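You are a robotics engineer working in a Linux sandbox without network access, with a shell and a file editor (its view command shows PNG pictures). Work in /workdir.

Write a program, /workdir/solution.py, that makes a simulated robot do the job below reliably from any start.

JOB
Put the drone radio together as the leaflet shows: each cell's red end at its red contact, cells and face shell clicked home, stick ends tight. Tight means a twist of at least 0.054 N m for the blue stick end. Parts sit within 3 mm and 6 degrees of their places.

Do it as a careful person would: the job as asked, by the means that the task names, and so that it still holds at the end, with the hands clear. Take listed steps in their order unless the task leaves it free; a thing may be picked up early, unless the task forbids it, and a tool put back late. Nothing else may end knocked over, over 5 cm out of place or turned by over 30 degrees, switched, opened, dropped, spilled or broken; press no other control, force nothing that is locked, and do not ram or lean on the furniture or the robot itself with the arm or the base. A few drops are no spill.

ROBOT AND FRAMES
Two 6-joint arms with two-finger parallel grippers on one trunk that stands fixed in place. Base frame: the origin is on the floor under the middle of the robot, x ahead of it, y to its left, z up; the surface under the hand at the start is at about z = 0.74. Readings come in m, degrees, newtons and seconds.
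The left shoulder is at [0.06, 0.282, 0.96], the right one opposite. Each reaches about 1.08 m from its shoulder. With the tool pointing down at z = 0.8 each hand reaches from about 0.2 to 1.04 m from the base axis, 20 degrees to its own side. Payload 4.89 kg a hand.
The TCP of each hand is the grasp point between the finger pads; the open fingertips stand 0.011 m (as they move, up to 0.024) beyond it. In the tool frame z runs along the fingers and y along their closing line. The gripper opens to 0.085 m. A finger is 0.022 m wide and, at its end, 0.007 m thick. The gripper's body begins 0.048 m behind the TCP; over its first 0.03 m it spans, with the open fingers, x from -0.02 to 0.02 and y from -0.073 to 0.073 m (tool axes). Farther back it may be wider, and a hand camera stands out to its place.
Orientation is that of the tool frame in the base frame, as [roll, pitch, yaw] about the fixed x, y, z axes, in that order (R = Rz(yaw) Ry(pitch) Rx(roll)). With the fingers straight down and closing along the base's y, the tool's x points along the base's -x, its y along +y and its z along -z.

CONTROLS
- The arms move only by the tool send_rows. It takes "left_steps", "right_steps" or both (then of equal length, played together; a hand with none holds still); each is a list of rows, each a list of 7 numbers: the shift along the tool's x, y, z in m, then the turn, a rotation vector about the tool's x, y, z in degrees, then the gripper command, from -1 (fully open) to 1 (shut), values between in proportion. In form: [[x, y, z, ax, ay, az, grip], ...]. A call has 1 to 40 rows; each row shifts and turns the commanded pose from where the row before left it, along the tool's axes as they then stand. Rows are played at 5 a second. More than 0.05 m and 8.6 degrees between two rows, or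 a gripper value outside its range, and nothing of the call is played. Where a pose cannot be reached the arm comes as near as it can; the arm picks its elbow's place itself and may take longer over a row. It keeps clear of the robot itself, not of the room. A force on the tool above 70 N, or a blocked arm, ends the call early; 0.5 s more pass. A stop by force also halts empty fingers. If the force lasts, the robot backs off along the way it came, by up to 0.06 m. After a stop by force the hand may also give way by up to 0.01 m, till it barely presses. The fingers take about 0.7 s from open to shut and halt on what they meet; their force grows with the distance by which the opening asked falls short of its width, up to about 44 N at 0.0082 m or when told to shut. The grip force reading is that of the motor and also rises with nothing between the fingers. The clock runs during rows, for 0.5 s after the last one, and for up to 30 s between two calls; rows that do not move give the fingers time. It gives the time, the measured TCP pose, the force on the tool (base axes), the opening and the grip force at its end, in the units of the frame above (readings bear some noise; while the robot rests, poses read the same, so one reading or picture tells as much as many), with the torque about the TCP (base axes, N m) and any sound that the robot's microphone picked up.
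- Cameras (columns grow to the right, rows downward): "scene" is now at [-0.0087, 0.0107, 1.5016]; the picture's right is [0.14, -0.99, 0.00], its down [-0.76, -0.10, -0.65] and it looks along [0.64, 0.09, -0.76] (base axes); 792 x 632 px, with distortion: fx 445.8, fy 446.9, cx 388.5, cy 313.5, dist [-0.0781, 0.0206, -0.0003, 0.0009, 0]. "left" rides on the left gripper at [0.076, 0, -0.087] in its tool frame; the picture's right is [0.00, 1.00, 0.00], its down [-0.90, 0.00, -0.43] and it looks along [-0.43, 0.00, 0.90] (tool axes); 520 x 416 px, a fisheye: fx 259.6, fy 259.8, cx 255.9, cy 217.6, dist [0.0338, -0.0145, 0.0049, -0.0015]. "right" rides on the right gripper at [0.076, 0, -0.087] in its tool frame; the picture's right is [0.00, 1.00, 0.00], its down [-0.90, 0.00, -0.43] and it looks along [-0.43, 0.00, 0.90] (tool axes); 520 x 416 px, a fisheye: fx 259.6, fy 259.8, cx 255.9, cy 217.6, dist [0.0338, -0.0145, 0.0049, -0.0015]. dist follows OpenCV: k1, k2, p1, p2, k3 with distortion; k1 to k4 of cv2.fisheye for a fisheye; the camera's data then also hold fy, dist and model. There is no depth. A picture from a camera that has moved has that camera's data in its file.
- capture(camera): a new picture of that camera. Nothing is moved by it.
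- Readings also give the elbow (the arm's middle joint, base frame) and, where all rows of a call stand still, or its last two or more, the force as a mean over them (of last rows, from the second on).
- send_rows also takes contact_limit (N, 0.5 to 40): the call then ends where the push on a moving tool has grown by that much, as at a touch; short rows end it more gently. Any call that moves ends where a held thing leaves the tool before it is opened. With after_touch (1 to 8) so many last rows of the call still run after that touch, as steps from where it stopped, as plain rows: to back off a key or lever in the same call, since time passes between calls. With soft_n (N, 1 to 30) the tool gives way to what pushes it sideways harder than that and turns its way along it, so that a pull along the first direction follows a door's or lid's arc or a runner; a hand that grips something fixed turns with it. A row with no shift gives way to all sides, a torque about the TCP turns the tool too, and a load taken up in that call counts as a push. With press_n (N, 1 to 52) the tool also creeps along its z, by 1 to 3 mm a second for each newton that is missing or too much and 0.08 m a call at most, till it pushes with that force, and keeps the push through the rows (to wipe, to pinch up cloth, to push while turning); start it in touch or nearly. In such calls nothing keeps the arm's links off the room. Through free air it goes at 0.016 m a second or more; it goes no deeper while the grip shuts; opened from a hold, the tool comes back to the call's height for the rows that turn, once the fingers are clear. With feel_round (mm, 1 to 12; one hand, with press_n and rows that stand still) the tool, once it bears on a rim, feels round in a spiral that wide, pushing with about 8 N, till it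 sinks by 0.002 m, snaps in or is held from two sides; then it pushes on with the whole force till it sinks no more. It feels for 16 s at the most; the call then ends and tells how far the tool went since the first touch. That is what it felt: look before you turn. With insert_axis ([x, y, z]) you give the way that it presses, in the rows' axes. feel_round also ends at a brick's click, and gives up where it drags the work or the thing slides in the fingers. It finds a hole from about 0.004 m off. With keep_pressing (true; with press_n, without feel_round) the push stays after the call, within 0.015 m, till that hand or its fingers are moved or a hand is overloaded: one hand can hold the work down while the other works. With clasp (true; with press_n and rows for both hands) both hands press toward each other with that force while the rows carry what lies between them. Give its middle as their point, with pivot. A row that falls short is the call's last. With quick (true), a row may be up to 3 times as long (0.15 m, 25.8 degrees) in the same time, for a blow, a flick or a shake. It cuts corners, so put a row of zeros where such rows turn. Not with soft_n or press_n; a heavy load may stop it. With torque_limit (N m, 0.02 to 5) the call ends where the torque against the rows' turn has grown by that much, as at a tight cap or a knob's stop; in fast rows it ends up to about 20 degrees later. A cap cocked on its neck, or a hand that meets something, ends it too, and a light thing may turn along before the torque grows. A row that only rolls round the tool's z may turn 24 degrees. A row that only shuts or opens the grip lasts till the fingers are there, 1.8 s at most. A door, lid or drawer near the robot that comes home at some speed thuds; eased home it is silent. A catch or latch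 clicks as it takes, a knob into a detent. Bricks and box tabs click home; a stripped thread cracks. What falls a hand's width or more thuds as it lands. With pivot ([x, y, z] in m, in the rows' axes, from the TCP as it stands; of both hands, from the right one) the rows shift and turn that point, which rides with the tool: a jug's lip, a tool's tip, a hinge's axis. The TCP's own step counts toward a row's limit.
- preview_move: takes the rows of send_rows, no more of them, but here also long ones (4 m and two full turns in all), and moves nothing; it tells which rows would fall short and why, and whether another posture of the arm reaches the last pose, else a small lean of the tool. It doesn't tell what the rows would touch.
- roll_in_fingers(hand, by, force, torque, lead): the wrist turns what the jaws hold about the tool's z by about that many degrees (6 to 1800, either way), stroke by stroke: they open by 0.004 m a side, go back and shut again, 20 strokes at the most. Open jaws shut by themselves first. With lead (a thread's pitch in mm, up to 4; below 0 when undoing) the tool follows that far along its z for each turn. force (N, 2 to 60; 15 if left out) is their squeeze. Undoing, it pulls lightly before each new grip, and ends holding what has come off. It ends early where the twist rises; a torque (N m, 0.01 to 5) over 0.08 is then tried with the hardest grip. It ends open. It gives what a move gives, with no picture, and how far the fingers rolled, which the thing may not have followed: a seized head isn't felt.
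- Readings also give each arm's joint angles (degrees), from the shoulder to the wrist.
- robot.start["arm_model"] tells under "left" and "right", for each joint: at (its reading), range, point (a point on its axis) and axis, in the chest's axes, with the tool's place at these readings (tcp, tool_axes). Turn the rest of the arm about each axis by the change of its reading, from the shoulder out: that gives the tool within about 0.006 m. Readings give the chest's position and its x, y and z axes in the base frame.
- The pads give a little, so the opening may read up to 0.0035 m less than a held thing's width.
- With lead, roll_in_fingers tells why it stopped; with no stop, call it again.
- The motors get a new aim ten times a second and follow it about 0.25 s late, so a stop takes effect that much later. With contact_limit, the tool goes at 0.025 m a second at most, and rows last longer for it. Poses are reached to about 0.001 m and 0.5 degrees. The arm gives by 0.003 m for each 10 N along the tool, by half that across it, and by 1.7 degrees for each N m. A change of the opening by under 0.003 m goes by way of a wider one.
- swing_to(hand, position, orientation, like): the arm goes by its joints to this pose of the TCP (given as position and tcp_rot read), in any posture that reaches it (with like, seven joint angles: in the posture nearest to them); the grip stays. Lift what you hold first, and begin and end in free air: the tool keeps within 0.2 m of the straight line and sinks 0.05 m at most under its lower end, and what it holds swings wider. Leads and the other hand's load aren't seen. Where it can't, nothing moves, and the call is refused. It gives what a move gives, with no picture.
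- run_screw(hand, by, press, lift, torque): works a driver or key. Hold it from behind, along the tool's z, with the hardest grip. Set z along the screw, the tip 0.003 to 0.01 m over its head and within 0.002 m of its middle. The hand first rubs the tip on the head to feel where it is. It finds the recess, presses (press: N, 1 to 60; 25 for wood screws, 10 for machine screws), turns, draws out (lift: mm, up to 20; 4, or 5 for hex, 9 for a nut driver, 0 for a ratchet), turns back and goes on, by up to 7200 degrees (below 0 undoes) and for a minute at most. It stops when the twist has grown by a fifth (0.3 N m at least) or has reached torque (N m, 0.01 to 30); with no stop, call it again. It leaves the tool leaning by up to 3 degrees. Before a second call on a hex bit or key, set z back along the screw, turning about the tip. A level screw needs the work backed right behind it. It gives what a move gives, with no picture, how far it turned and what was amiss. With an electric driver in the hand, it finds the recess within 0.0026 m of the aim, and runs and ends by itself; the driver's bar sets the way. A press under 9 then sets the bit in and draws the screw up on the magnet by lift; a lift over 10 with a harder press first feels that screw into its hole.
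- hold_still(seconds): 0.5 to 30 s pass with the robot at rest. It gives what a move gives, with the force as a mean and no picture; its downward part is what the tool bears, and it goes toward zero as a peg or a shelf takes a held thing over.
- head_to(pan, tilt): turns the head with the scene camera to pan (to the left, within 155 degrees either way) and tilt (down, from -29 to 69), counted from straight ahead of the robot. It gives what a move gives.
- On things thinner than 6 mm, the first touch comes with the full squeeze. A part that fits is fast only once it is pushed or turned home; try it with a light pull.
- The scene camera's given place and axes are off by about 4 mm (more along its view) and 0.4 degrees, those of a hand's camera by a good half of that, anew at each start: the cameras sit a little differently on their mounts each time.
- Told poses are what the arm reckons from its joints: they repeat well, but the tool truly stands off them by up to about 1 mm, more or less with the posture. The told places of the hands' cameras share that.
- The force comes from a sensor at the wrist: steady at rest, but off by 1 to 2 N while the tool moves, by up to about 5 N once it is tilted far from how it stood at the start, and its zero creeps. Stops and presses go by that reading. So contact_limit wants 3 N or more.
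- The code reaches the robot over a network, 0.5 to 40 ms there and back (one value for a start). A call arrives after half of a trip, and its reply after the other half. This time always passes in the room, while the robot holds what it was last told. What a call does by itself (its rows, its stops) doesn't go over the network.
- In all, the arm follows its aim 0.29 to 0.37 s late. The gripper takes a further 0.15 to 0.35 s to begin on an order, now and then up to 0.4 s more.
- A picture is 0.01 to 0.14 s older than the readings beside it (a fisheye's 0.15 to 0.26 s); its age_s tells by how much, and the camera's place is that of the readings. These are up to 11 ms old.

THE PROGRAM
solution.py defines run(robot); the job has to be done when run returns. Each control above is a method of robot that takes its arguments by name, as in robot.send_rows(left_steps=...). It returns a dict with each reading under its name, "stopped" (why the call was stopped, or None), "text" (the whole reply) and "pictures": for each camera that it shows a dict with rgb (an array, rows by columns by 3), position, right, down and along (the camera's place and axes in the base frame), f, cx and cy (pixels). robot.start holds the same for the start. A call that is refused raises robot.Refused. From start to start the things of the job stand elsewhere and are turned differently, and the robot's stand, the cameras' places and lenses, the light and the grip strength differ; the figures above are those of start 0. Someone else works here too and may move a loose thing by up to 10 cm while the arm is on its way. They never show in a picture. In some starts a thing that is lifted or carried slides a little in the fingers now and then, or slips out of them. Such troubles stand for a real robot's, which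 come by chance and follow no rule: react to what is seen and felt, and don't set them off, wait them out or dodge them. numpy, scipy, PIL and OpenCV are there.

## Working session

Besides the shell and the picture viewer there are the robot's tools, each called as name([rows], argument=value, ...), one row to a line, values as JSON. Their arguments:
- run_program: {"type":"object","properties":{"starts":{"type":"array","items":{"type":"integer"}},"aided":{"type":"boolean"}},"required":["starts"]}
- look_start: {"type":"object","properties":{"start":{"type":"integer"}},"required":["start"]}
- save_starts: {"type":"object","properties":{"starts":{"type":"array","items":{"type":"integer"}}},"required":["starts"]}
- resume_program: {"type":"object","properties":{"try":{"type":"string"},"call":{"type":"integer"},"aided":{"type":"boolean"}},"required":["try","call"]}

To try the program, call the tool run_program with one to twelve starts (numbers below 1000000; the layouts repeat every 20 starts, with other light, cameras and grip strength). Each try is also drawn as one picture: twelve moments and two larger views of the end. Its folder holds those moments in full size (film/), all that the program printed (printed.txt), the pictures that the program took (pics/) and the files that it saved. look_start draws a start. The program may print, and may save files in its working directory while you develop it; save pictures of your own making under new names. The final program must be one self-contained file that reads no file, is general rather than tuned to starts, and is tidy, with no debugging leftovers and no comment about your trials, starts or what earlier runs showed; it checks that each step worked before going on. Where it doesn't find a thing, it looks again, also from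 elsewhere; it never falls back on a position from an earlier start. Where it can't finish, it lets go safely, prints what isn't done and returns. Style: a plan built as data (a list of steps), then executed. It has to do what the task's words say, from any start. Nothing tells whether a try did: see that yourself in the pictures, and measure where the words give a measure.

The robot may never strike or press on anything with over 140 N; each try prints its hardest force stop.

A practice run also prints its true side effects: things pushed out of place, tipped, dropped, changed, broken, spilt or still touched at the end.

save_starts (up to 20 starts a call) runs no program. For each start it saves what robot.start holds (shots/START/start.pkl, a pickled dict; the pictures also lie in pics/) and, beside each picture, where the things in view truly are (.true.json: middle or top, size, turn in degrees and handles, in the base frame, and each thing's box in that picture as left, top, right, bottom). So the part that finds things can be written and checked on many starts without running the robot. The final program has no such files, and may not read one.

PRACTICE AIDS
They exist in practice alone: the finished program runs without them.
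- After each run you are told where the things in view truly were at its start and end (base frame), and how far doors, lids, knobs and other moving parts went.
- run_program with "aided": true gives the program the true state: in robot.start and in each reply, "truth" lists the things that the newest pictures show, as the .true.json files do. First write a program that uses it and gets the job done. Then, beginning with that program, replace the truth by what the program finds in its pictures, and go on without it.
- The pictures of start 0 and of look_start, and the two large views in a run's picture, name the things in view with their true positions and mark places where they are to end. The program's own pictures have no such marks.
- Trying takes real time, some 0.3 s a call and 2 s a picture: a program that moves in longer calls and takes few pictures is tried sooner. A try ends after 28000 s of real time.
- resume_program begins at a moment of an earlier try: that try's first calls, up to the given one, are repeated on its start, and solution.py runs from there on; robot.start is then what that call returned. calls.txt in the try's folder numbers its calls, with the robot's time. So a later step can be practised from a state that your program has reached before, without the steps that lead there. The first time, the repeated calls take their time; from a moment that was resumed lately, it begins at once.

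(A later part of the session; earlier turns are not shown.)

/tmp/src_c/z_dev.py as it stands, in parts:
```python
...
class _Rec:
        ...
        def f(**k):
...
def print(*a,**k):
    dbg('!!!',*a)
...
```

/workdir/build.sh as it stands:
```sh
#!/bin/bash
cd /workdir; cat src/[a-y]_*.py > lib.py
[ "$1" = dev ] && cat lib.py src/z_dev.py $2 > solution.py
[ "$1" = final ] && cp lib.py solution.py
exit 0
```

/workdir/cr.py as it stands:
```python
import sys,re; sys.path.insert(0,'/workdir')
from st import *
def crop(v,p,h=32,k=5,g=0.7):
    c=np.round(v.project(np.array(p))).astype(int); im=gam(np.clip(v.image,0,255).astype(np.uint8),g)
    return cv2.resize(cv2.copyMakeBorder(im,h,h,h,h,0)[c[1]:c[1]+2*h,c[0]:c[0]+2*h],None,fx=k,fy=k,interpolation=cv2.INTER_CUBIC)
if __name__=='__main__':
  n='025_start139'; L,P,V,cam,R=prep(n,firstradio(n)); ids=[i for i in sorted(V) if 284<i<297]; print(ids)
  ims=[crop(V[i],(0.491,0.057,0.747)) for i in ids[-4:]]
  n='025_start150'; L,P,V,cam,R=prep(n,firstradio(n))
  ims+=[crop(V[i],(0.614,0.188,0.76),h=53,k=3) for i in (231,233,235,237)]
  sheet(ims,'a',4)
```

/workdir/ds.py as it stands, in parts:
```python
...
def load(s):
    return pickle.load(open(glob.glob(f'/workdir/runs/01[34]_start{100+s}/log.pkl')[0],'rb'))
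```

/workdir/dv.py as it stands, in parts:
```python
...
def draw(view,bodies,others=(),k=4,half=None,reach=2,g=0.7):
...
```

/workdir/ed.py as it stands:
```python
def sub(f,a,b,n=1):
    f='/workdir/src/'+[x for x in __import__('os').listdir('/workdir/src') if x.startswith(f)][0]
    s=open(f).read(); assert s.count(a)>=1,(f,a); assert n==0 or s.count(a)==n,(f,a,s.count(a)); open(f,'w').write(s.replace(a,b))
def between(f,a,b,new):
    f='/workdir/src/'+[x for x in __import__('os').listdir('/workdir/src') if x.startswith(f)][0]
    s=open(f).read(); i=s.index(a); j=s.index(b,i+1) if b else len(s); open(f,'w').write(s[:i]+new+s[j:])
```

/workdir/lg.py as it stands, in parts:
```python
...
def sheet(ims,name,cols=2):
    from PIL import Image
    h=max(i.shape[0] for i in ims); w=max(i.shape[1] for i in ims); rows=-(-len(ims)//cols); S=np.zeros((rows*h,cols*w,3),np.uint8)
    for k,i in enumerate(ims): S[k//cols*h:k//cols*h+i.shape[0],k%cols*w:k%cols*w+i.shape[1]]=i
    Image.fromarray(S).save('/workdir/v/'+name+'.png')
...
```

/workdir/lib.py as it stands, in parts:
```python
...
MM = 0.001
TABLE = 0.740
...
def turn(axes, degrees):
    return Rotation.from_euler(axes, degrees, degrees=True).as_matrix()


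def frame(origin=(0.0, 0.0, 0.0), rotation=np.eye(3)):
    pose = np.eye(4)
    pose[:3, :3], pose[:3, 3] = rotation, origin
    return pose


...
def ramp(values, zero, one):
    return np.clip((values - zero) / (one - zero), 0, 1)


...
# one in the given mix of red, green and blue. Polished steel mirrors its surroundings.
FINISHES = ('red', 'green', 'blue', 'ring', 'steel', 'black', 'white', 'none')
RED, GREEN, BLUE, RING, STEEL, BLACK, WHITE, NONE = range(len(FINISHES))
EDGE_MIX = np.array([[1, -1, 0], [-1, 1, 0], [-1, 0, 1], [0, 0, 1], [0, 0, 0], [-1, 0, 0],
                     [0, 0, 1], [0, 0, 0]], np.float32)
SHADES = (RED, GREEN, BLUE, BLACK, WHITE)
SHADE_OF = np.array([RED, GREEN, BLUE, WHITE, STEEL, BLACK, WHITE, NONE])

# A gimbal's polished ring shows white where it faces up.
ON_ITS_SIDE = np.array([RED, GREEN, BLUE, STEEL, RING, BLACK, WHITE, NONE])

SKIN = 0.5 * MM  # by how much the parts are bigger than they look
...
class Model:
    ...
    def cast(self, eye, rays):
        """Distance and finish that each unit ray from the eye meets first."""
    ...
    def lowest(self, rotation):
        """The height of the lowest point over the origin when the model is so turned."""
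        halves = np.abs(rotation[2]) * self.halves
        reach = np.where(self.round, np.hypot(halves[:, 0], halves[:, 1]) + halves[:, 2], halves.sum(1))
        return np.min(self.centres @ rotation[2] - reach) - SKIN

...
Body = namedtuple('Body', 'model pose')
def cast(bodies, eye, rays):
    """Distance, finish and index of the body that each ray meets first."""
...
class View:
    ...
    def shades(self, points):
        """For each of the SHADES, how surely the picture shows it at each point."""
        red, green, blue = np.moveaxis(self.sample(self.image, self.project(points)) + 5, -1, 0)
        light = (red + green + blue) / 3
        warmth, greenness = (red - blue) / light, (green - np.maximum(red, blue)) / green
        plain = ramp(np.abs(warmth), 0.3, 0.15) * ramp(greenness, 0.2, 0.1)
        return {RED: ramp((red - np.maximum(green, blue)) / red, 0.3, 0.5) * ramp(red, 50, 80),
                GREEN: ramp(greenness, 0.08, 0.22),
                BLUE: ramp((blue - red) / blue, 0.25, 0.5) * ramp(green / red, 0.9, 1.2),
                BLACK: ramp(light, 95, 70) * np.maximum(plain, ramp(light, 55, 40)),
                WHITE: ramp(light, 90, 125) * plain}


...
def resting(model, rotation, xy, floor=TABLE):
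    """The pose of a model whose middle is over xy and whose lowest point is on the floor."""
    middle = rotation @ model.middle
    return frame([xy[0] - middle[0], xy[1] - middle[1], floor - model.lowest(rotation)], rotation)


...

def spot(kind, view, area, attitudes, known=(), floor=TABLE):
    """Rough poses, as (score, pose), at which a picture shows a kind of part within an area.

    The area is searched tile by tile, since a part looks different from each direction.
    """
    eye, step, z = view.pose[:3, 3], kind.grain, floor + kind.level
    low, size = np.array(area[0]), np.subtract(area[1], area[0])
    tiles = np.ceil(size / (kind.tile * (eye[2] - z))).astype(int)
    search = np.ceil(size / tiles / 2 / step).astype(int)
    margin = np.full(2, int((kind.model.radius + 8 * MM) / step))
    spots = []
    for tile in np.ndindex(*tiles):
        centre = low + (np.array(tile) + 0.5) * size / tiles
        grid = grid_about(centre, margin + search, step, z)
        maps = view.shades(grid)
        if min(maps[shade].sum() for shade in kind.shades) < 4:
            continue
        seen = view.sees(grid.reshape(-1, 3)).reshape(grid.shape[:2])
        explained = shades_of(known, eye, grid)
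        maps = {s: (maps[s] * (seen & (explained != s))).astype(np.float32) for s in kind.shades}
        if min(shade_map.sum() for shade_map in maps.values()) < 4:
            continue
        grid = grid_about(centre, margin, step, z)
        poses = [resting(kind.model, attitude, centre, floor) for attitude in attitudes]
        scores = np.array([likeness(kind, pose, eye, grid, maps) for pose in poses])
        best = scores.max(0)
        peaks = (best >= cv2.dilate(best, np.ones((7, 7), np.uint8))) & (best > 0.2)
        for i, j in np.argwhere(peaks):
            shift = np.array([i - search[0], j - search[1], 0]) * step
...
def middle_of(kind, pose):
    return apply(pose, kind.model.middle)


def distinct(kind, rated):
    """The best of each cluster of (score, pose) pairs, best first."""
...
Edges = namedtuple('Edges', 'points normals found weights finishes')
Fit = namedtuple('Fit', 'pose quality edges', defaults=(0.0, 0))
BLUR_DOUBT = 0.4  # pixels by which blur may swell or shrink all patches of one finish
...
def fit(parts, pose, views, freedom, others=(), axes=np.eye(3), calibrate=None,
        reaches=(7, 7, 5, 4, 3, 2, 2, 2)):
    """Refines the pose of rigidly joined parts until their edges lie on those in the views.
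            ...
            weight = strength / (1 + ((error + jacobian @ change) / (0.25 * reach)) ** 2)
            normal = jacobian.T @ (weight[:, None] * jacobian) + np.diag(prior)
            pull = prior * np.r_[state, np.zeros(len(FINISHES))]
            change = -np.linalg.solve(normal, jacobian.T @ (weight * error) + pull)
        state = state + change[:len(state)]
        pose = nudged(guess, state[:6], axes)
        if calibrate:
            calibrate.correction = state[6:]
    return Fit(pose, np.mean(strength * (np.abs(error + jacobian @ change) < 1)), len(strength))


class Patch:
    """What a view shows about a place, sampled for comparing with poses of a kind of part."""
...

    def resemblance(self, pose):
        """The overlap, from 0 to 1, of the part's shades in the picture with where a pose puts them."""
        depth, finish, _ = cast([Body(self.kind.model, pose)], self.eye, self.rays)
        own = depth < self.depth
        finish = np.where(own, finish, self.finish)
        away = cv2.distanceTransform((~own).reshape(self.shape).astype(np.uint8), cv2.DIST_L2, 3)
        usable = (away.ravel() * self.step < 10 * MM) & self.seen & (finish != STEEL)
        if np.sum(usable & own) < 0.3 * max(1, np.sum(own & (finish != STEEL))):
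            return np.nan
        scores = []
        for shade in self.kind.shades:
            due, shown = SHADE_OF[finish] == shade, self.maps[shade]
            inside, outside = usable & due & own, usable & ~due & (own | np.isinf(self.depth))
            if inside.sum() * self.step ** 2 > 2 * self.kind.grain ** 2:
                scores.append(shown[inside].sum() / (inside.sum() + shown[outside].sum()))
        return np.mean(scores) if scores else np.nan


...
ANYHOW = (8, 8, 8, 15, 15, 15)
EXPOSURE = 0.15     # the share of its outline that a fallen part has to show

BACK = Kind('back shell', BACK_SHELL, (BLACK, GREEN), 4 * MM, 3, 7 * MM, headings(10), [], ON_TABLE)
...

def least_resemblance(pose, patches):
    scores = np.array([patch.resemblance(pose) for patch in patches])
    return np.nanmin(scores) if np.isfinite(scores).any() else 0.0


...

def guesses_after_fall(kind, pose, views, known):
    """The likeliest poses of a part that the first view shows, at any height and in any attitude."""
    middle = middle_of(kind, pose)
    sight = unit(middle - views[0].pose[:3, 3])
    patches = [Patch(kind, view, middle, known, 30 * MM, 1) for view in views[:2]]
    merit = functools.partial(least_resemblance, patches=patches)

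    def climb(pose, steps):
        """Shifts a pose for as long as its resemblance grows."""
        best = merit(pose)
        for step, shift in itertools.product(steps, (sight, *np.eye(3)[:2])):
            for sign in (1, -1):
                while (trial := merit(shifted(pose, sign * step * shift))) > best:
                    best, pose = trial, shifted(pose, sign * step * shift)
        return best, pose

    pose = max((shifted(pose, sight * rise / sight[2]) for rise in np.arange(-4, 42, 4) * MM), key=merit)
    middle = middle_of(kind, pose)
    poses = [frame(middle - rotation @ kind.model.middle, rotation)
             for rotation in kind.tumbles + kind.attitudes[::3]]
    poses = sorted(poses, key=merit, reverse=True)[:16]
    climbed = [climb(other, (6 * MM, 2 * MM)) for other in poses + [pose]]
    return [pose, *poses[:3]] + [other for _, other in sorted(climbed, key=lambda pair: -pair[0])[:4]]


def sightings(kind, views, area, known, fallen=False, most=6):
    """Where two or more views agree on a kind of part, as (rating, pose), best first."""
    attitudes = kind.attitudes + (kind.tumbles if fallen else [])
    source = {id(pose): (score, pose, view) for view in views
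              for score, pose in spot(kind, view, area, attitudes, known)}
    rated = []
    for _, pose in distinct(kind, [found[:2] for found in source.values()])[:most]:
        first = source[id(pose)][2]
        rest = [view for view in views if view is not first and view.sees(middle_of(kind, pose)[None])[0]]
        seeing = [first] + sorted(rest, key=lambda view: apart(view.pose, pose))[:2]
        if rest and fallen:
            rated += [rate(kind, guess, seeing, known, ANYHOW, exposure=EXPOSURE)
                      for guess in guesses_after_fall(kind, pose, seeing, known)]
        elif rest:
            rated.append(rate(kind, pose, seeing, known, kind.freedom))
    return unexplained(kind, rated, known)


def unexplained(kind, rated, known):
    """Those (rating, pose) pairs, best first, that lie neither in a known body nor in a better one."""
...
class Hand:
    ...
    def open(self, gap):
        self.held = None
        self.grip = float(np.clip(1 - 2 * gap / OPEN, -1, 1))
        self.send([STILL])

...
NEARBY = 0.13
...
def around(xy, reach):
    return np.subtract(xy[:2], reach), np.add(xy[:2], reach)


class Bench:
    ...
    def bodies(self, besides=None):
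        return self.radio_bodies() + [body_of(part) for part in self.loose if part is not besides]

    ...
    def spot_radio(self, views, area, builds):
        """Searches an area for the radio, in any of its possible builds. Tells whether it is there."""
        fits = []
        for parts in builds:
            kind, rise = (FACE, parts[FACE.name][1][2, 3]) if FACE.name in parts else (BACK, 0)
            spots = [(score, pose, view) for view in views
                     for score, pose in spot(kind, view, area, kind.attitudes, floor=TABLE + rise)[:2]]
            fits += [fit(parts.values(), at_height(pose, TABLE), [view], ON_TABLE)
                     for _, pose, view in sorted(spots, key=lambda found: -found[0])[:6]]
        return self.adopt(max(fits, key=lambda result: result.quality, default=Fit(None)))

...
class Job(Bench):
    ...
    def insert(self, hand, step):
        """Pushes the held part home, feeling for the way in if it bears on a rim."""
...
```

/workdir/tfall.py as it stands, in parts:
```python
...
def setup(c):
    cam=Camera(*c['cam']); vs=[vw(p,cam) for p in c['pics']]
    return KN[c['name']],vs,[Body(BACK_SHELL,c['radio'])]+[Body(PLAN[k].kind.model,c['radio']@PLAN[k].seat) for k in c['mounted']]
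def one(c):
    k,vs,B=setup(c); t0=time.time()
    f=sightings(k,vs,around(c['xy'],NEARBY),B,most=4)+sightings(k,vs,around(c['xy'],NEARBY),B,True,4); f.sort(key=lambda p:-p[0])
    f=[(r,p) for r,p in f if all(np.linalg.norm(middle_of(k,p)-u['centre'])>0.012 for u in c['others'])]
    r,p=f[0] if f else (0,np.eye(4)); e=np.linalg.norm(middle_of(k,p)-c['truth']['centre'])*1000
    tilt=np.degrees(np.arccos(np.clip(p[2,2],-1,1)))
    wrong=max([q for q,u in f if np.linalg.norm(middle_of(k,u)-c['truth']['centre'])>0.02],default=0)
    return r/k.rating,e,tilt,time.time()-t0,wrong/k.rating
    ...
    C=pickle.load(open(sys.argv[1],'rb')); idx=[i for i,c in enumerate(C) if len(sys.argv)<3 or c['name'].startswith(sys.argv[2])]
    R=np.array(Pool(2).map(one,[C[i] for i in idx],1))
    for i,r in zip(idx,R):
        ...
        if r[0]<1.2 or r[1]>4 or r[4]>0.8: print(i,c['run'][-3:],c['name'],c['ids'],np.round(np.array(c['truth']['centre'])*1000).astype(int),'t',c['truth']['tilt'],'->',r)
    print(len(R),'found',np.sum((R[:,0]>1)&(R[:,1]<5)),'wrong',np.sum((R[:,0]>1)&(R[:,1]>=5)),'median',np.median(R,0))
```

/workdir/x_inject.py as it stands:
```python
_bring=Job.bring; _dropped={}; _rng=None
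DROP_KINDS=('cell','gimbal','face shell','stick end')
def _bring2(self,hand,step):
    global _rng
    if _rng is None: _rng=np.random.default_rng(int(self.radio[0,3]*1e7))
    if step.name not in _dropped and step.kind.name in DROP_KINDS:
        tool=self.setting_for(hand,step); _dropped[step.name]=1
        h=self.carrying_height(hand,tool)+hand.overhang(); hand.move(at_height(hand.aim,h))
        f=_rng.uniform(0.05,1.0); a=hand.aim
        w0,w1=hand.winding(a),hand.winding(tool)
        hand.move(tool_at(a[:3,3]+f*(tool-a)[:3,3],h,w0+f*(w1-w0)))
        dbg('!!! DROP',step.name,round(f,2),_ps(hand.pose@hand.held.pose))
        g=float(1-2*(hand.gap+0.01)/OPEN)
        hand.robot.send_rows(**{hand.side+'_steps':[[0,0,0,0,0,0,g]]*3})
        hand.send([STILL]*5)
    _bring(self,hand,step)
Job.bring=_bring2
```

View /workdir/v/a.png

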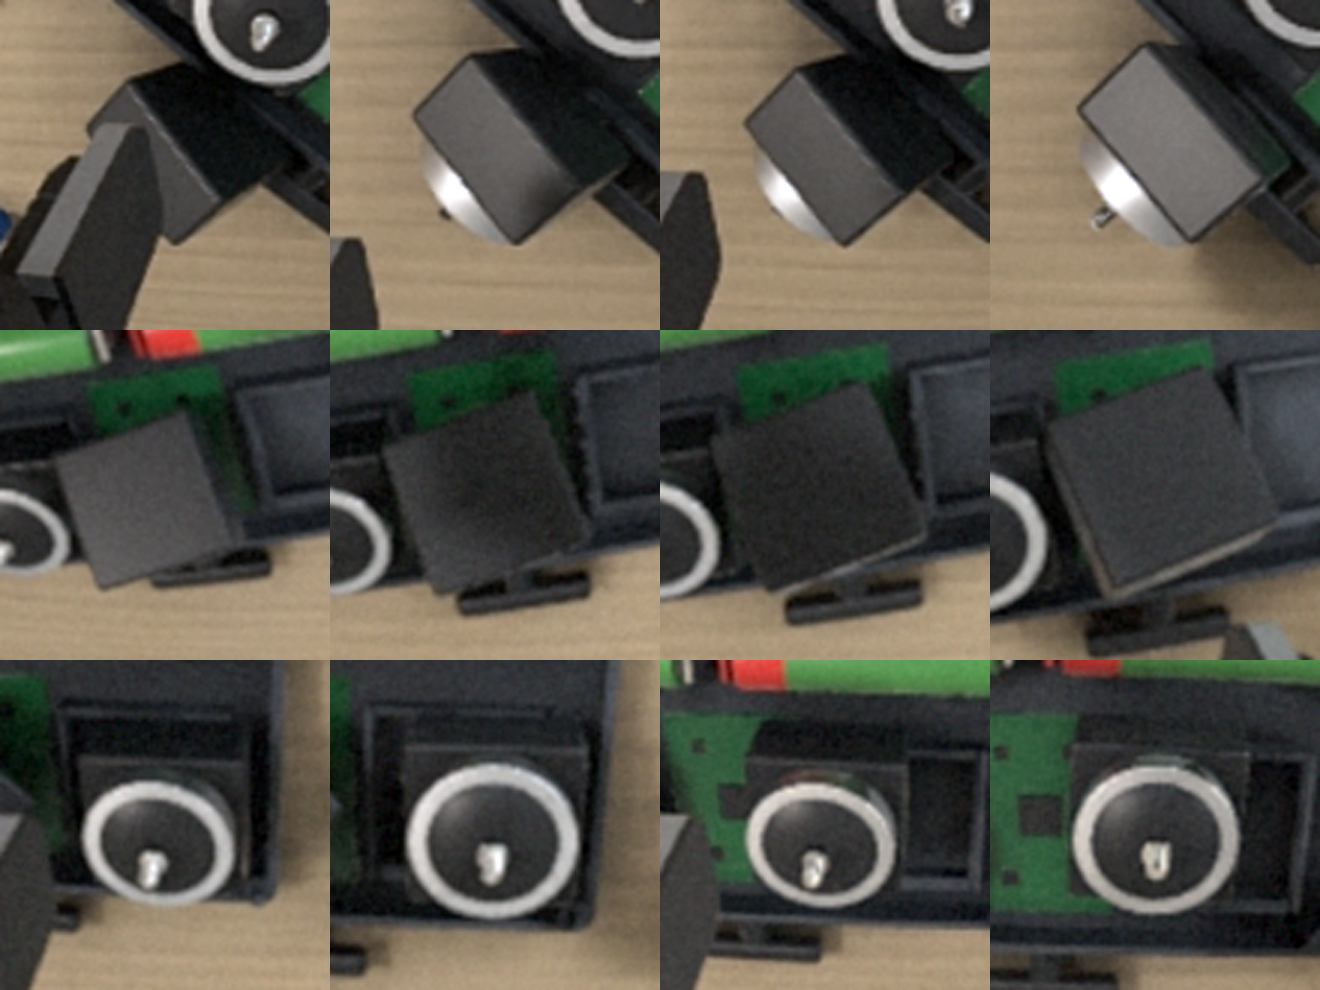

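```bash
cd /workdir && cp -r src /tmp/src_d && sed -i "s/^    R=np.array(Pool/    t0=time.time(); R=np.array(Pool/; s/^    print(len(R),'found'/    print(round(time.time()-t0),'s',len(R),'found'/" tfall.py && (OMP_NUM_THREADS=1 python tfall.py cases2.pkl gimbal > /tmp/b2.txt; cat /tmp/b2.txt | cut -c1-130)
cat > /tmp/e2.py <<'E'
import sys; sys.path.insert(0,'/workdir')
from ed import *
sub('b_',"""FINISHES = ('red', 'green', 'blue', 'ring', 'steel', 'black', 'white', 'none')
RED, GREEN, BLUE, RING, STEEL, BLACK, WHITE, NONE = range(len(FINISHES))
EDGE_MIX = np.array([[1, -1, 0], [-1, 1, 0], [-1, 0, 1], [0, 0, 1], [0, 0, 0], [-1, 0, 0],
                     [0, 0, 1], [0, 0, 0]], np.float32)
SHADES = (RED, GREEN, BLUE, BLACK, WHITE)
SHADE_OF = np.array([RED, GREEN, BLUE, WHITE, STEEL, BLACK, WHITE, NONE])

# A gimbal's polished ring shows white where it faces up.
ON_ITS_SIDE = np.array([RED, GREEN, BLUE, STEEL, RING, BLACK, WHITE, NONE])
""","""FINISHES = ('red', 'green', 'blue', 'ring', 'steel', 'black', 'gloss', 'white', 'none')
RED, GREEN, BLUE, RING, STEEL, BLACK, GLOSS, WHITE, NONE = range(len(FINISHES))
EDGE_MIX = np.array([[1, -1, 0], [-1, 1, 0], [-1, 0, 1], [0, 0, 1], [0, 0, 0], [-1, 0, 0],
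                     [-1, 0, 0], [0, 0, 1], [0, 0, 0]], np.float32)
SHADE_OF = np.array([RED, GREEN, BLUE, WHITE, STEEL, BLACK, BLACK, WHITE, NONE])

# On a toppled gimbal the polished ring shows white where it faces up, and the black case may shine.
ON_ITS_SIDE = np.array([RED, GREEN, BLUE, STEEL, RING, GLOSS, GLOSS, WHITE, NONE])
""")
sub('c_','''"""For each of the SHADES, how surely the picture shows it at each point."""''','''"""For each shade, how surely the picture shows it at each point."""''')
sub('c_','''                WHITE: ramp(light, 90, 125) * plain}''','''                GLOSS: ramp(light, 180, 150) * plain * 0.85,
                WHITE: ramp(light, 90, 125) * plain}''')
sub('c_','''        if min(maps[shade].sum() for shade in kind.shades) < 4:
            continue
''','''        if maps[kind.shades[0]].sum() < 4:
            continue
''')
sub('c_','''        if min(shade_map.sum() for shade_map in maps.values()) < 4:''','''        if min(maps[shade].sum() for shade in (kind.shades[:1] if fallen else kind.shades)) < 4:''')
sub('c_','def spot(kind, view, area, attitudes, known=(), floor=TABLE):','def spot(kind, view, area, known=(), fallen=False, floor=TABLE):')
sub('c_','''    spots = []
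    for tile''','''    attitudes, spots = kind.attitudes + (kind.tumbles if fallen else []), []
    for tile''')
sub('f_','spot(kind, view, area, kind.attitudes, floor=','spot(kind, view, area, floor=')
sub('d_','''    attitudes = kind.attitudes + (kind.tumbles if fallen else [])
''','')
sub('d_','spot(kind, view, area, attitudes, known)','spot(kind, view, area, known, fallen)')
between('c_','    def resemblance',None,'''    def resemblance(self, pose, fallen=False):
        """The overlap, from 0 to 1, of the part's shades in the picture with where a pose puts them.

        A fallen part must also show something that the known bodies do not account for.
        """
        depth, finish, _ = cast([Body(self.kind.model, pose)], self.eye, self.rays)
        own = depth < self.depth
        finish = np.where(own, finish, self.finish)
        away = cv2.distanceTransform((~own).reshape(self.shape).astype(np.uint8), cv2.DIST_L2, 3)
        usable = (away.ravel() * self.step < 10 * MM) & self.seen & (finish != STEEL)
        if np.sum(usable & own) < 0.3 * max(1, np.sum(own & (finish != STEEL))):
            return np.nan
        scores, news, glossy = [], 0, finish == GLOSS
        for shade in self.kind.shades:
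            due, shown = SHADE_OF[finish] == shade, self.maps[shade]
            shown = np.where(glossy, np.maximum(shown, self.maps[GLOSS]) * due, shown)
            inside, outside = usable & due & own, usable & ~due & (own | np.isinf(self.depth))
            if inside.sum() * self.step ** 2 > 2 * self.kind.grain ** 2:
                scores.append(shown[inside].sum() / (inside.sum() + shown[outside].sum()))
                news += shown[inside & (SHADE_OF[self.finish] != shade)].sum() / np.sum(usable & own)
        return np.mean(scores) * (ramp(news, 0.02, 0.2) if fallen else 1) if scores else np.nan

''')
sub('d_','''EXPOSURE = 0.15     # the share of its outline that a fallen part has to show
''','')
between('d_','def least_resemblance','def guesses_after_fall','''def least_resemblance(pose, patches, fallen):
    scores = np.array([patch.resemblance(pose, fallen) for patch in patches])
    return np.nanmin(scores) if np.isfinite(scores).any() else 0.0


def overlap(kind, pose, views, known, fallen=False):
    """The least resemblance over those views that show the part."""
    patches = [Patch(kind, view, middle_of(kind, pose), known) for view in views]
    return least_resemblance(pose, patches, fallen)


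def rate(kind, pose, views, known, freedom, axes=np.eye(3), fallen=False):
    """Refines the pose of a part and rates, from 0 to 1, how well the views bear it out."""
    pose, quality = fit([(kind.model, np.eye(4))], pose, views, freedom, known, axes)
    sunk = TABLE - pose[2, 3] - kind.model.lowest(pose[:3, :3])
    return quality * overlap(kind, pose, views, known, fallen) * ramp(sunk, 12 * MM, 5 * MM), pose


''')
sub('d_','partial(least_resemblance, patches=patches)','partial(least_resemblance, patches=patches, fallen=True)')
sub('d_','exposure=EXPOSURE','fallen=True'); sub('f_','exposure=EXPOSURE','fallen=True')
sub('c_',"Fit = namedtuple('Fit', 'pose quality edges', defaults=(0.0, 0))","Fit = namedtuple('Fit', 'pose quality', defaults=(0.0,))")
sub('c_',"< 1)), len(strength))","< 1)))")
E
python /tmp/e2.py && ./build.sh && OMP_NUM_THREADS=1 python tfall.py cases2.pkl gimbal | cut -c1-130
```

```text
1 137 gimbal (184, 186) [656  64 766] t 90 -> [  0.45  17.29 145.22  18.4    0.41]
2 137 gimbal (208, 210) [656  64 766] t 90 -> [ 0.5  34.21 97.01 20.96  0.5 ]
3 139 gimbal (180, 182) [623 152 773] t 0 -> [ 0.78 13.04  0.   24.47  0.37]
21 212 gimbal (212, 214) [689  -9 760] t 90 -> [ 1.11  1.78 90.85 22.1   0.27]
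25 213 gimbal (204, 206) [684 181 763] t 140 -> [  0.39  18.24 105.25  18.49   0.19]
26 213 gimbal (208, 210) [684 181 763] t 140 -> [ 0.19 53.4  22.48 18.79  0.19]
27 213 gimbal (336, 338) [684 181 763] t 140 -> [ 0.1   4.37  0.   18.8   0.05]
28 213 gimbal (409, 411) [691 225 773] t 0 -> [ 0.52 13.13  0.   27.05  0.21]
31 213 gimbal (536, 538) [698 196 770] t 12 -> [ 0.61  8.82  0.   21.93  0.41]
46 218 gimbal (194, 196) [751 100 773] t 0 -> [ 0.7  12.73  0.   21.5   0.58]
187 s 17 found 8 wrong 0 median [ 0.78  4.37 10.72 21.02  0.31]
2 137 gimbal (208, 210) [656  64 766] t 90 -> [ 1.57  2.44 90.42 17.4   1.36]
3 139 gimbal (180, 182) [623 152 773] t 0 -> [ 0.78 13.04  0.   18.52  0.35]
21 212 gimbal (212, 214) [689  -9 760] t 90 -> [  1.53 176.08 143.4   20.44   1.53]
25 213 gimbal (204, 206) [684 181 763] t 140 -> [ 0.38 42.53 96.94 17.51  0.38]
26 213 gimbal (208, 210) [684 181 763] t 140 -> [  0.47  69.62 139.05  15.51   0.47]
27 213 gimbal (336, 338) [684 181 763] t 140 -> [  0.52 113.28 157.47  23.     0.52]
28 213 gimbal (409, 411) [691 225 773] t 0 -> [ 0.52 13.13  0.   19.98  0.37]
29 213 gimbal (492, 494) [697 210 770] t 12 -> [ 0.62  8.43  0.   19.24  0.42]
30 213 gimbal (507, 509) [696 206 770] t 12 -> [ 0.6   8.66  0.   20.22  0.4 ]
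31 213 gimbal (536, 538) [698 196 770] t 12 -> [ 0.61  8.82  0.   19.69  0.4 ]
42 215 gimbal (159, 161) [572 -11 773] t 0 -> [ 0.78 12.32  0.   21.62  0.06]
46 218 gimbal (194, 196) [751 100 773] t 0 -> [ 0.7  12.73  0.   19.72  0.31]
162 s 17 found 6 wrong 1 median [ 0.78  8.82  6.84 19.69  0.4 ]
```

```bash
cd /workdir && cat > /tmp/d1.py <<'E'
import sys; sys.path.insert(0,'/workdir')
from tfall import *
from cr import crop
C=pickle.load(open(sys.argv[1],'rb')); ims=[]
for i in map(int,sys.argv[2:]):
    c=C[i]; k,vs,B=setup(c); t=np.array(c['truth']['centre']); print('==',i,t,c['truth']['tilt'])
    src={id(p):(s,p,v) for v in vs for s,p in spot(k,v,around(c['xy'],NEARBY),B,True)}
    for s,p in distinct(k,[f[:2] for f in src.values()])[:5]:
        v=src[id(p)][2]; o=[v]+[u for u in vs if u is not v]
        print(' spot %.2f'%s,np.round((middle_of(k,p)-t)*1000),np.round(p[:3,2],1))
        G=guesses_after_fall(k,p,o,B); Rr=[rate(k,g,o,B,ANYHOW,fallen=True) for g in G]
        j=np.argsort([-r for r,_ in Rr])[:3 if np.linalg.norm(middle_of(k,p)-t)<0.03 else 1]
        for j in j: print('     g',j,np.round((middle_of(k,G[j])-t)*1000),np.round(G[j][:3,2],1),'%.2f'%overlap(k,G[j],o,B,True),'->',np.round((middle_of(k,Rr[j][1])-t)*1000),'r %.2f ov %.2f'%(Rr[j][0],overlap(k,Rr[j][1],o,B,True)))
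    if c['truth']['tilt']==0:
        p=frame(t-k.model.middle,turn('z',c['truth']['yaw'])); r,q=rate(k,p,vs,B,ANYHOW,fallen=True); print(' true %.2f'%r,overlap(k,q,vs,B,True),overlap(k,q,vs,B,False),np.round((middle_of(k,q)-t)*1000))
E
OMP_NUM_THREADS=1 python /tmp/d1.py cases2.pkl 3 46 25 21
```

```text
== 3 [0.62 0.15 0.77] 0
 spot 0.52 [-16. -25. -14.] [ 0.5  0.5 -0.8]
     g 0 [-20. -23.  -2.] [ 0.5  0.5 -0.8] 0.49 -> [-16. -27.  -3.] r 0.13 ov 0.60
 spot 0.49 [ -8. 122. -14.] [-0.5 -0.5 -0.8]
     g 1 [ -6. 124. -18.] [ 0.5  0.5 -0.8] 0.30 -> [ -6. 119. -23.] r 0.02 ov 0.20
 spot 0.49 [ 32.  30. -14.] [ 0.5 -0.5 -0.8]
     g 0 [ 35.  31. -18.] [ 0.5 -0.5 -0.8] 0.00 -> [ 15.  28. -14.] r 0.01 ov 0.05
 spot 0.48 [-14.  26. -14.] [ 0.5 -0.5 -0.8]
     g 4 [  5.  26. -16.] [ 0.9 -0.5  0. ] 0.07 -> [ -3.  24. -10.] r 0.04 ov 0.09
 spot 0.47 [ 10.  -5. -14.] [ 0.5  0.5 -0.8]
     g 6 [ 4. -1. -3.] [0. 0. 1.] 0.78 -> [ 0. -1.  1.] r 0.83 ov 0.90
     g 7 [-3. -1. -4.] [0.4 0.  0.9] 0.72 -> [ 0. -1.  1.] r 0.83 ov 0.90
     g 3 [-3. -5. 10.] [1. 0. 0.] 0.50 -> [ 6. -1. -6.] r 0.37 ov 0.78
 true 0.83 0.8982969902573317 0.8982969902573317 [ 0. -1.  1.]
== 46 [0.75 0.1  0.77] 0
 spot 0.55 [-14. -25. -14.] [ 0.5  0.5 -0.8]
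     g 1 [-13. -25. -18.] [ 0.6  0.  -0.8] 0.65 -> [-14. -27. -18.] r 0.13 ov 0.65
 spot 0.49 [ 34. -29. -14.] [ 0.5  0.5 -0.8]
     g 5 [ -1. -14.  -7.] [ 0.5 -0.9  0. ] 0.52 -> [  1. -15. -10.] r 0.14 ov 0.50
 spot 0.49 [ 32.  31. -14.] [ 0.5 -0.5 -0.8]
     g 0 [ 35.  32. -18.] [ 0.5 -0.5 -0.8] 0.00 -> [21. 28. -9.] r 0.01 ov 0.03
 spot 0.47 [ 31. 122. -14.] [ 0.   0.6 -0.8]
     g 6 [-17. 118.  -1.] [ 0.9 -0.5  0. ] 0.35 -> [-15. 120.  -1.] r 0.05 ov 0.37
 spot 0.46 [121. -83. -13.] [1. 0. 0.]
     g 6 [ 40. -46.  59.] [-0.9  0.5  0. ] 0.27 -> [ 41. -45.  60.] r 0.07 ov 0.30
 true 0.84 0.9003395969443881 0.9003395969443881 [-0. -0.  2.]
== 25 [0.68 0.18 0.76] 140
 spot 0.49 [ 40. -81.  -4.] [ 0.6  0.  -0.8]
     g 6 [-35. -32.  42.] [ 0.6  0.  -0.8] 0.59 -> [-34. -33.  30.] r 0.08 ov 0.19
 spot 0.48 [ 62. 103.  -4.] [ 0.5  0.5 -0.8]
     g 4 [ 12. 132.  -2.] [-0.9 -0.5  0. ] 0.22 -> [ 20. 133.   0.] r 0.04 ov 0.23
 spot 0.48 [ -8. 109.  -3.] [0.5 0.9 0. ]
     g 6 [-32. 106.   4.] [-0.5 -0.9  0. ] 0.31 -> [-26. 114.  -3.] r 0.07 ov 0.28
 spot 0.44 [ 52. -45.  -4.] [ 0.5 -0.5 -0.8]
     g 5 [-17. -32.  28.] [ 0.9 -0.5  0. ] 0.58 -> [-15. -34.  21.] r 0.14 ov 0.62
 spot 0.43 [-63. 112.  -3.] [0. 1. 0.]
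     g 2 [-83.  94.  33.] [-0.5 -0.9  0. ] 0.25 -> [-89.  87.  40.] r 0.04 ov 0.23
== 21 [ 0.69 -0.01  0.76] 90
 spot 0.83 [ 2. 12. -1.] [-0.  -0.6 -0.8]
     g 6 [-1. -1.  4.] [-0. -1.  0.] 0.60 -> [ 1. -1. -0.] r 0.43 ov 0.63
     g 7 [ -1.  -7. -11.] [-0.5 -0.9  0. ] 0.41 -> [ 1. -2. -0.] r 0.42 ov 0.64
     g 0 [ 3. 12. -5.] [-0.  -0.6 -0.8] 0.37 -> [ 1. -1.  0.] r 0.42 ov 0.64
 spot 0.47 [  2. -36.  -1.] [ 0.6  0.  -0.8]
     g 4 [-14.  32.  37.] [ 0.6  0.  -0.8] 0.64 -> [-9. 27. 24.] r 0.17 ov 0.65
 spot 0.47 [136.  72.   0.] [1. 0. 0.]
     g 5 [161.  73.  12.] [-0.6  0.  -0.8] 0.60 -> [161.  71.  13.] r 0.58 ov 0.61
 spot 0.45 [132. 106.   0.] [1. 0. 0.]
     g 6 [184. 107.  -6.] [-0.6  0.  -0.8] 0.57 -> [180. 102.  -5.] r 0.40 ov 0.57
 spot 0.45 [123. 175.   0.] [1. 0. 0.]
     g 1 [ 75. 155.  36.] [-0.9 -0.5  0. ] 0.24 -> [ 77. 154.  39.] r 0.10 ov 0.29
```

```bash
cd /workdir && cat > /tmp/e3.py <<'E'
import sys; sys.path.insert(0,'/workdir')
from ed import *
sub('c_','''        if maps[kind.shades[0]].sum() < 4:
''','''        if min(maps[shade].sum() for shade in kind.shades) < 4:
''')
sub('c_','''min(maps[shade].sum() for shade in (kind.shades[:1] if fallen else kind.shades)) < 4:''','''min(shade_map.sum() for shade_map in maps.values()) < 4:''')
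sub('f_','''                found.append(rate(kind, part.pose, views, self.bodies(), ANYHOW, fallen=True))
''','''                below = resting(kind.model, part.pose[:3, :3], xy)
                found += [rate(kind, guess, views, self.bodies(), ANYHOW, fallen=True)
                          for guess in (part.pose, *guesses_after_fall(kind, below, views[::-1], self.bodies()))]
''')
s=open('tfall.py').read()
s=s.replace("f.sort(key=lambda p:-p[0])","f=unexplained(k,f+[rate(k,g,vs,B,ANYHOW,fallen=True) for g in guesses_after_fall(k,resting(k.model,k.attitudes[0],c['xy']),vs[::-1],B)],B)")
open('tfall.py','w').write(s)
E
python /tmp/e3.py && ./build.sh && OMP_NUM_THREADS=1 python tfall.py cases2.pkl gimbal | cut -c1-130; python - <<'E'
import pickle,numpy as np
C=pickle.load(open('/workdir/cases2.pkl','rb'))
print([(i,np.round((c['xy']-c['truth']['centre'][:2])*1000).tolist()) for i,c in enumerate(C) if c['name']=='gimbal'])
E
```

```text
2 137 gimbal (208, 210) [656  64 766] t 90 -> [  1.98  18.12 154.69  23.19   1.36]
21 212 gimbal (212, 214) [689  -9 760] t 90 -> [  1.53 176.08 143.4   24.14   1.53]
25 213 gimbal (204, 206) [684 181 763] t 140 -> [ 0.38 42.53 96.94 16.69  0.38]
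26 213 gimbal (208, 210) [684 181 763] t 140 -> [  0.47  69.62 139.05  18.27   0.47]
27 213 gimbal (336, 338) [684 181 763] t 140 -> [  1.47   5.02 144.72  25.48   0.52]
192 s 17 found 12 wrong 3 median [ 1.95  2.07 11.33 22.51  0.43]
[(0, [-15.0, 32.0]), (1, [2.0, -2.0]), (2, [1.0, 1.0]), (3, [-0.0, -0.0]), (10, [-2.0, -8.0]), (21, [8.0, 44.0]), (22, [1.0, -1.0]), (25, [-49.0, -10.0]), (26, [-49.0, -9.0]), (27, [-2.0, -48.0]), (28, [0.0, 0.0]), (29, [-2.0, -2.0]), (30, [0.0, -2.0]), (31, [0.0, -2.0]), (42, [2.0, 2.0]), (46, [0.0, 0.0]), (47, [7.0, -1.0])]
```

```bash
cd /workdir && cat > /tmp/e4.py <<'E'
import sys; sys.path.insert(0,'/workdir')
from ed import *
sub('c_','scores, news, glossy = [], 0, finish == GLOSS','scores, news, stray, glossy = [], 0, 0, finish == GLOSS')
sub('c_','''                news += shown[inside & (SHADE_OF[self.finish] != shade)].sum() / np.sum(usable & own)
        return np.mean(scores) * (ramp(news, 0.02, 0.2) if fallen else 1) if scores else np.nan
''','''                news += shown[inside & (SHADE_OF[self.finish] != shade)].sum()
            else:
                stray += shown[outside].sum()
        if not scores:
            return np.nan
        area = np.sum(usable & own)
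        return np.mean(scores) * (ramp(news / area, 0.02, 0.2) / (1 + 10 * stray / area) if fallen else 1)
''')
E
python /tmp/e4.py && ./build.sh && OMP_NUM_THREADS=1 python tfall.py cases2.pkl gimbal | cut -c1-130; OMP_NUM_THREADS=1 timeout 380 python tfall.py cases1.pkl gimbal | cut -c1-130
```

```text
2 137 gimbal (208, 210) [656  64 766] t 90 -> [ 1.62  2.09 91.12 21.71  1.36]
21 212 gimbal (212, 214) [689  -9 760] t 90 -> [  1.53 176.08 143.4   24.78   1.53]
25 213 gimbal (204, 206) [684 181 763] t 140 -> [ 0.38 42.53 96.94 22.97  0.38]
26 213 gimbal (208, 210) [684 181 763] t 140 -> [  0.47  69.62 139.05  23.51   0.47]
27 213 gimbal (336, 338) [684 181 763] t 140 -> [  1.47   5.02 144.72  28.58   0.83]
30 213 gimbal (507, 509) [696 206 770] t 12 -> [ 2.34  2.07 10.94 25.04  0.83]
205 s 17 found 13 wrong 2 median [ 1.93  2.07 11.33 23.67  0.47]
0 133 gimbal (203, 205) [559 126 760] t 90 -> [ 1.3   2.81 89.99 18.55  1.13]
6 145 gimbal (144, 146) [676 -51 760] t 90 -> [ 1.67  1.09 92.28 10.56  0.89]
14 136 gimbal (177, 179) [616 113 760] t 90 -> [  1.43 160.72 139.07  17.59   1.43]
37 142 gimbal (227, 229) [686 119 782] t 37 -> [ 1.22  0.73 35.85 26.02  1.08]
207 s 23 found 22 wrong 1 median [ 1.67  1.49 88.15 17.45  0.3 ]
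```

```bash
cd /workdir && cat > /tmp/d2.py <<'E'
import sys; sys.path.insert(0,'/workdir')
from tfall import *
from cr import crop
ims=[]
for f,i in (('cases2.pkl',21),('cases1.pkl',14),('cases2.pkl',2),('cases1.pkl',0)):
    c=pickle.load(open(f,'rb'))[i]; k,vs,B=setup(c)
    F=sightings(k,vs,around(c['xy'],NEARBY),B,True,4)
    for r,p in F[:2]: print(i,'%.2f'%r,np.round(middle_of(k,p)*1000),np.round(p[:3,2],2),np.round(c['xy']*1000))
    r,p=[(r,p) for r,p in F if np.linalg.norm(middle_of(k,p)-c['truth']['centre'])>0.02][0]
    ims+=[draw(v,[Body(k.model,p)],B,k=3,half=50) for v in vs]
sheet(ims,'a',4)
E
OMP_NUM_THREADS=1 python /tmp/d2.py
```

```text
21 0.58 [850.  62. 773.] [-0.59 -0.07 -0.8 ] [697.  35.]
21 0.56 [839.  96. 778.] [-0.54 -0.06 -0.84] [697.  35.]
14 0.54 [774.  90. 777.] [-0.66 -0.01 -0.76] [655. 124.]
14 0.48 [616. 113. 759.] [-0.93 -0.37 -0.02] [655. 124.]
2 0.60 [658.  63. 764.] [ 0.71 -0.71 -0.01] [657.  65.]
2 0.52 [804. 107. 757.] [-0.61  0.07 -0.79] [657.  65.]
0 0.49 [556. 127. 760.] [-1.   -0.06  0.  ] [605. 128.]
0 0.43 [658. 148. 772.] [ 0.54  0.12 -0.83] [605. 128.]
```

View /workdir/v/a.png

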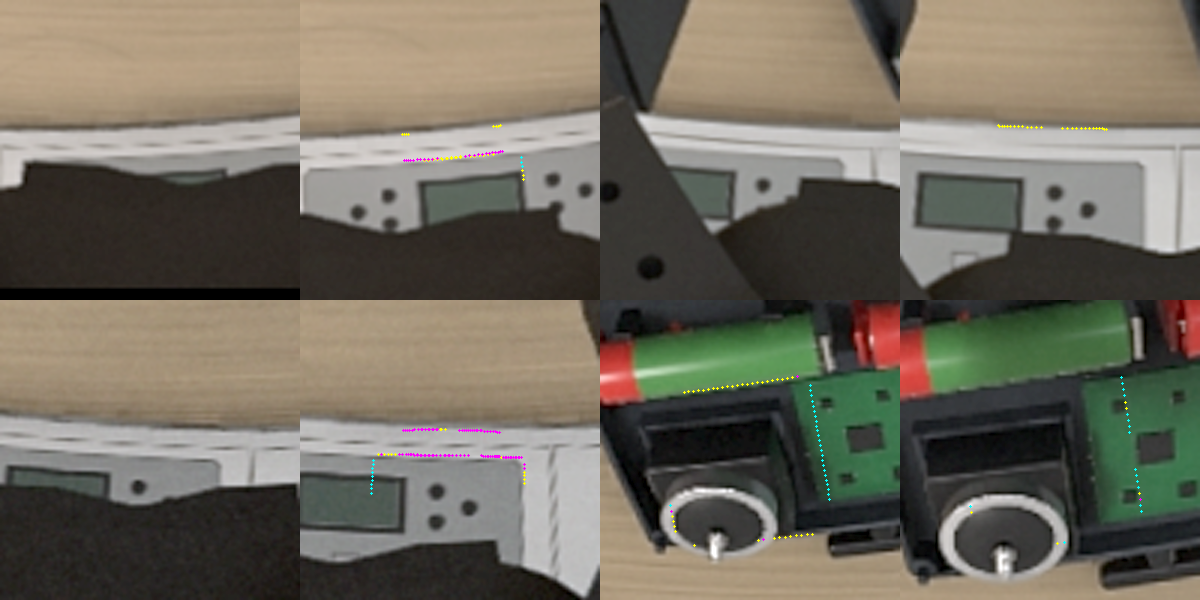

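```bash
cd /workdir && python - <<'E'
import sys; sys.path.insert(0,'/workdir')
from ed import *
sub('c_','news += shown[inside & (SHADE_OF','news += self.maps[shade][inside & (SHADE_OF')
E
./build.sh && OMP_NUM_THREADS=1 python tfall.py cases2.pkl gimbal | cut -c1-130; OMP_NUM_THREADS=1 timeout 360 python tfall.py cases1.pkl gimbal | cut -c1-130
```

```text
21 212 gimbal (212, 214) [689  -9 760] t 90 -> [ 1.12  1.78 90.85 20.72  0.36]
25 213 gimbal (204, 206) [684 181 763] t 140 -> [  0.57  47.21 132.    22.36   0.57]
26 213 gimbal (208, 210) [684 181 763] t 140 -> [  0.44  75.03 145.18  19.66   0.44]
27 213 gimbal (336, 338) [684 181 763] t 140 -> [  1.47   5.02 144.72  23.13   0.63]
30 213 gimbal (507, 509) [696 206 770] t 12 -> [ 2.34  2.07 10.94 21.74  0.83]
187 s 17 found 14 wrong 1 median [ 1.93  2.07 11.33 21.08  0.44]
6 145 gimbal (144, 146) [676 -51 760] t 90 -> [ 1.67  1.09 92.28 11.27  0.89]
37 142 gimbal (227, 229) [686 119 782] t 37 -> [  1.44  10.03 136.83  20.22   1.08]
183 s 23 found 22 wrong 1 median [ 1.67  1.49 88.64 15.57  0.3 ]
```

```bash
cd /workdir && ./build.sh dev x_inject.py && cp -r src /tmp/src_e && (for k in cell stick face; do for f in cases1.pkl cases2.pkl; do echo "## $k $f"; OMP_NUM_THREADS=1 python tfall.py $f $k 2>&1 | tail -12 | cut -c1-130; done; done > /tmp/reg.txt 2>&1 &)
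```

```text
(no output)
```

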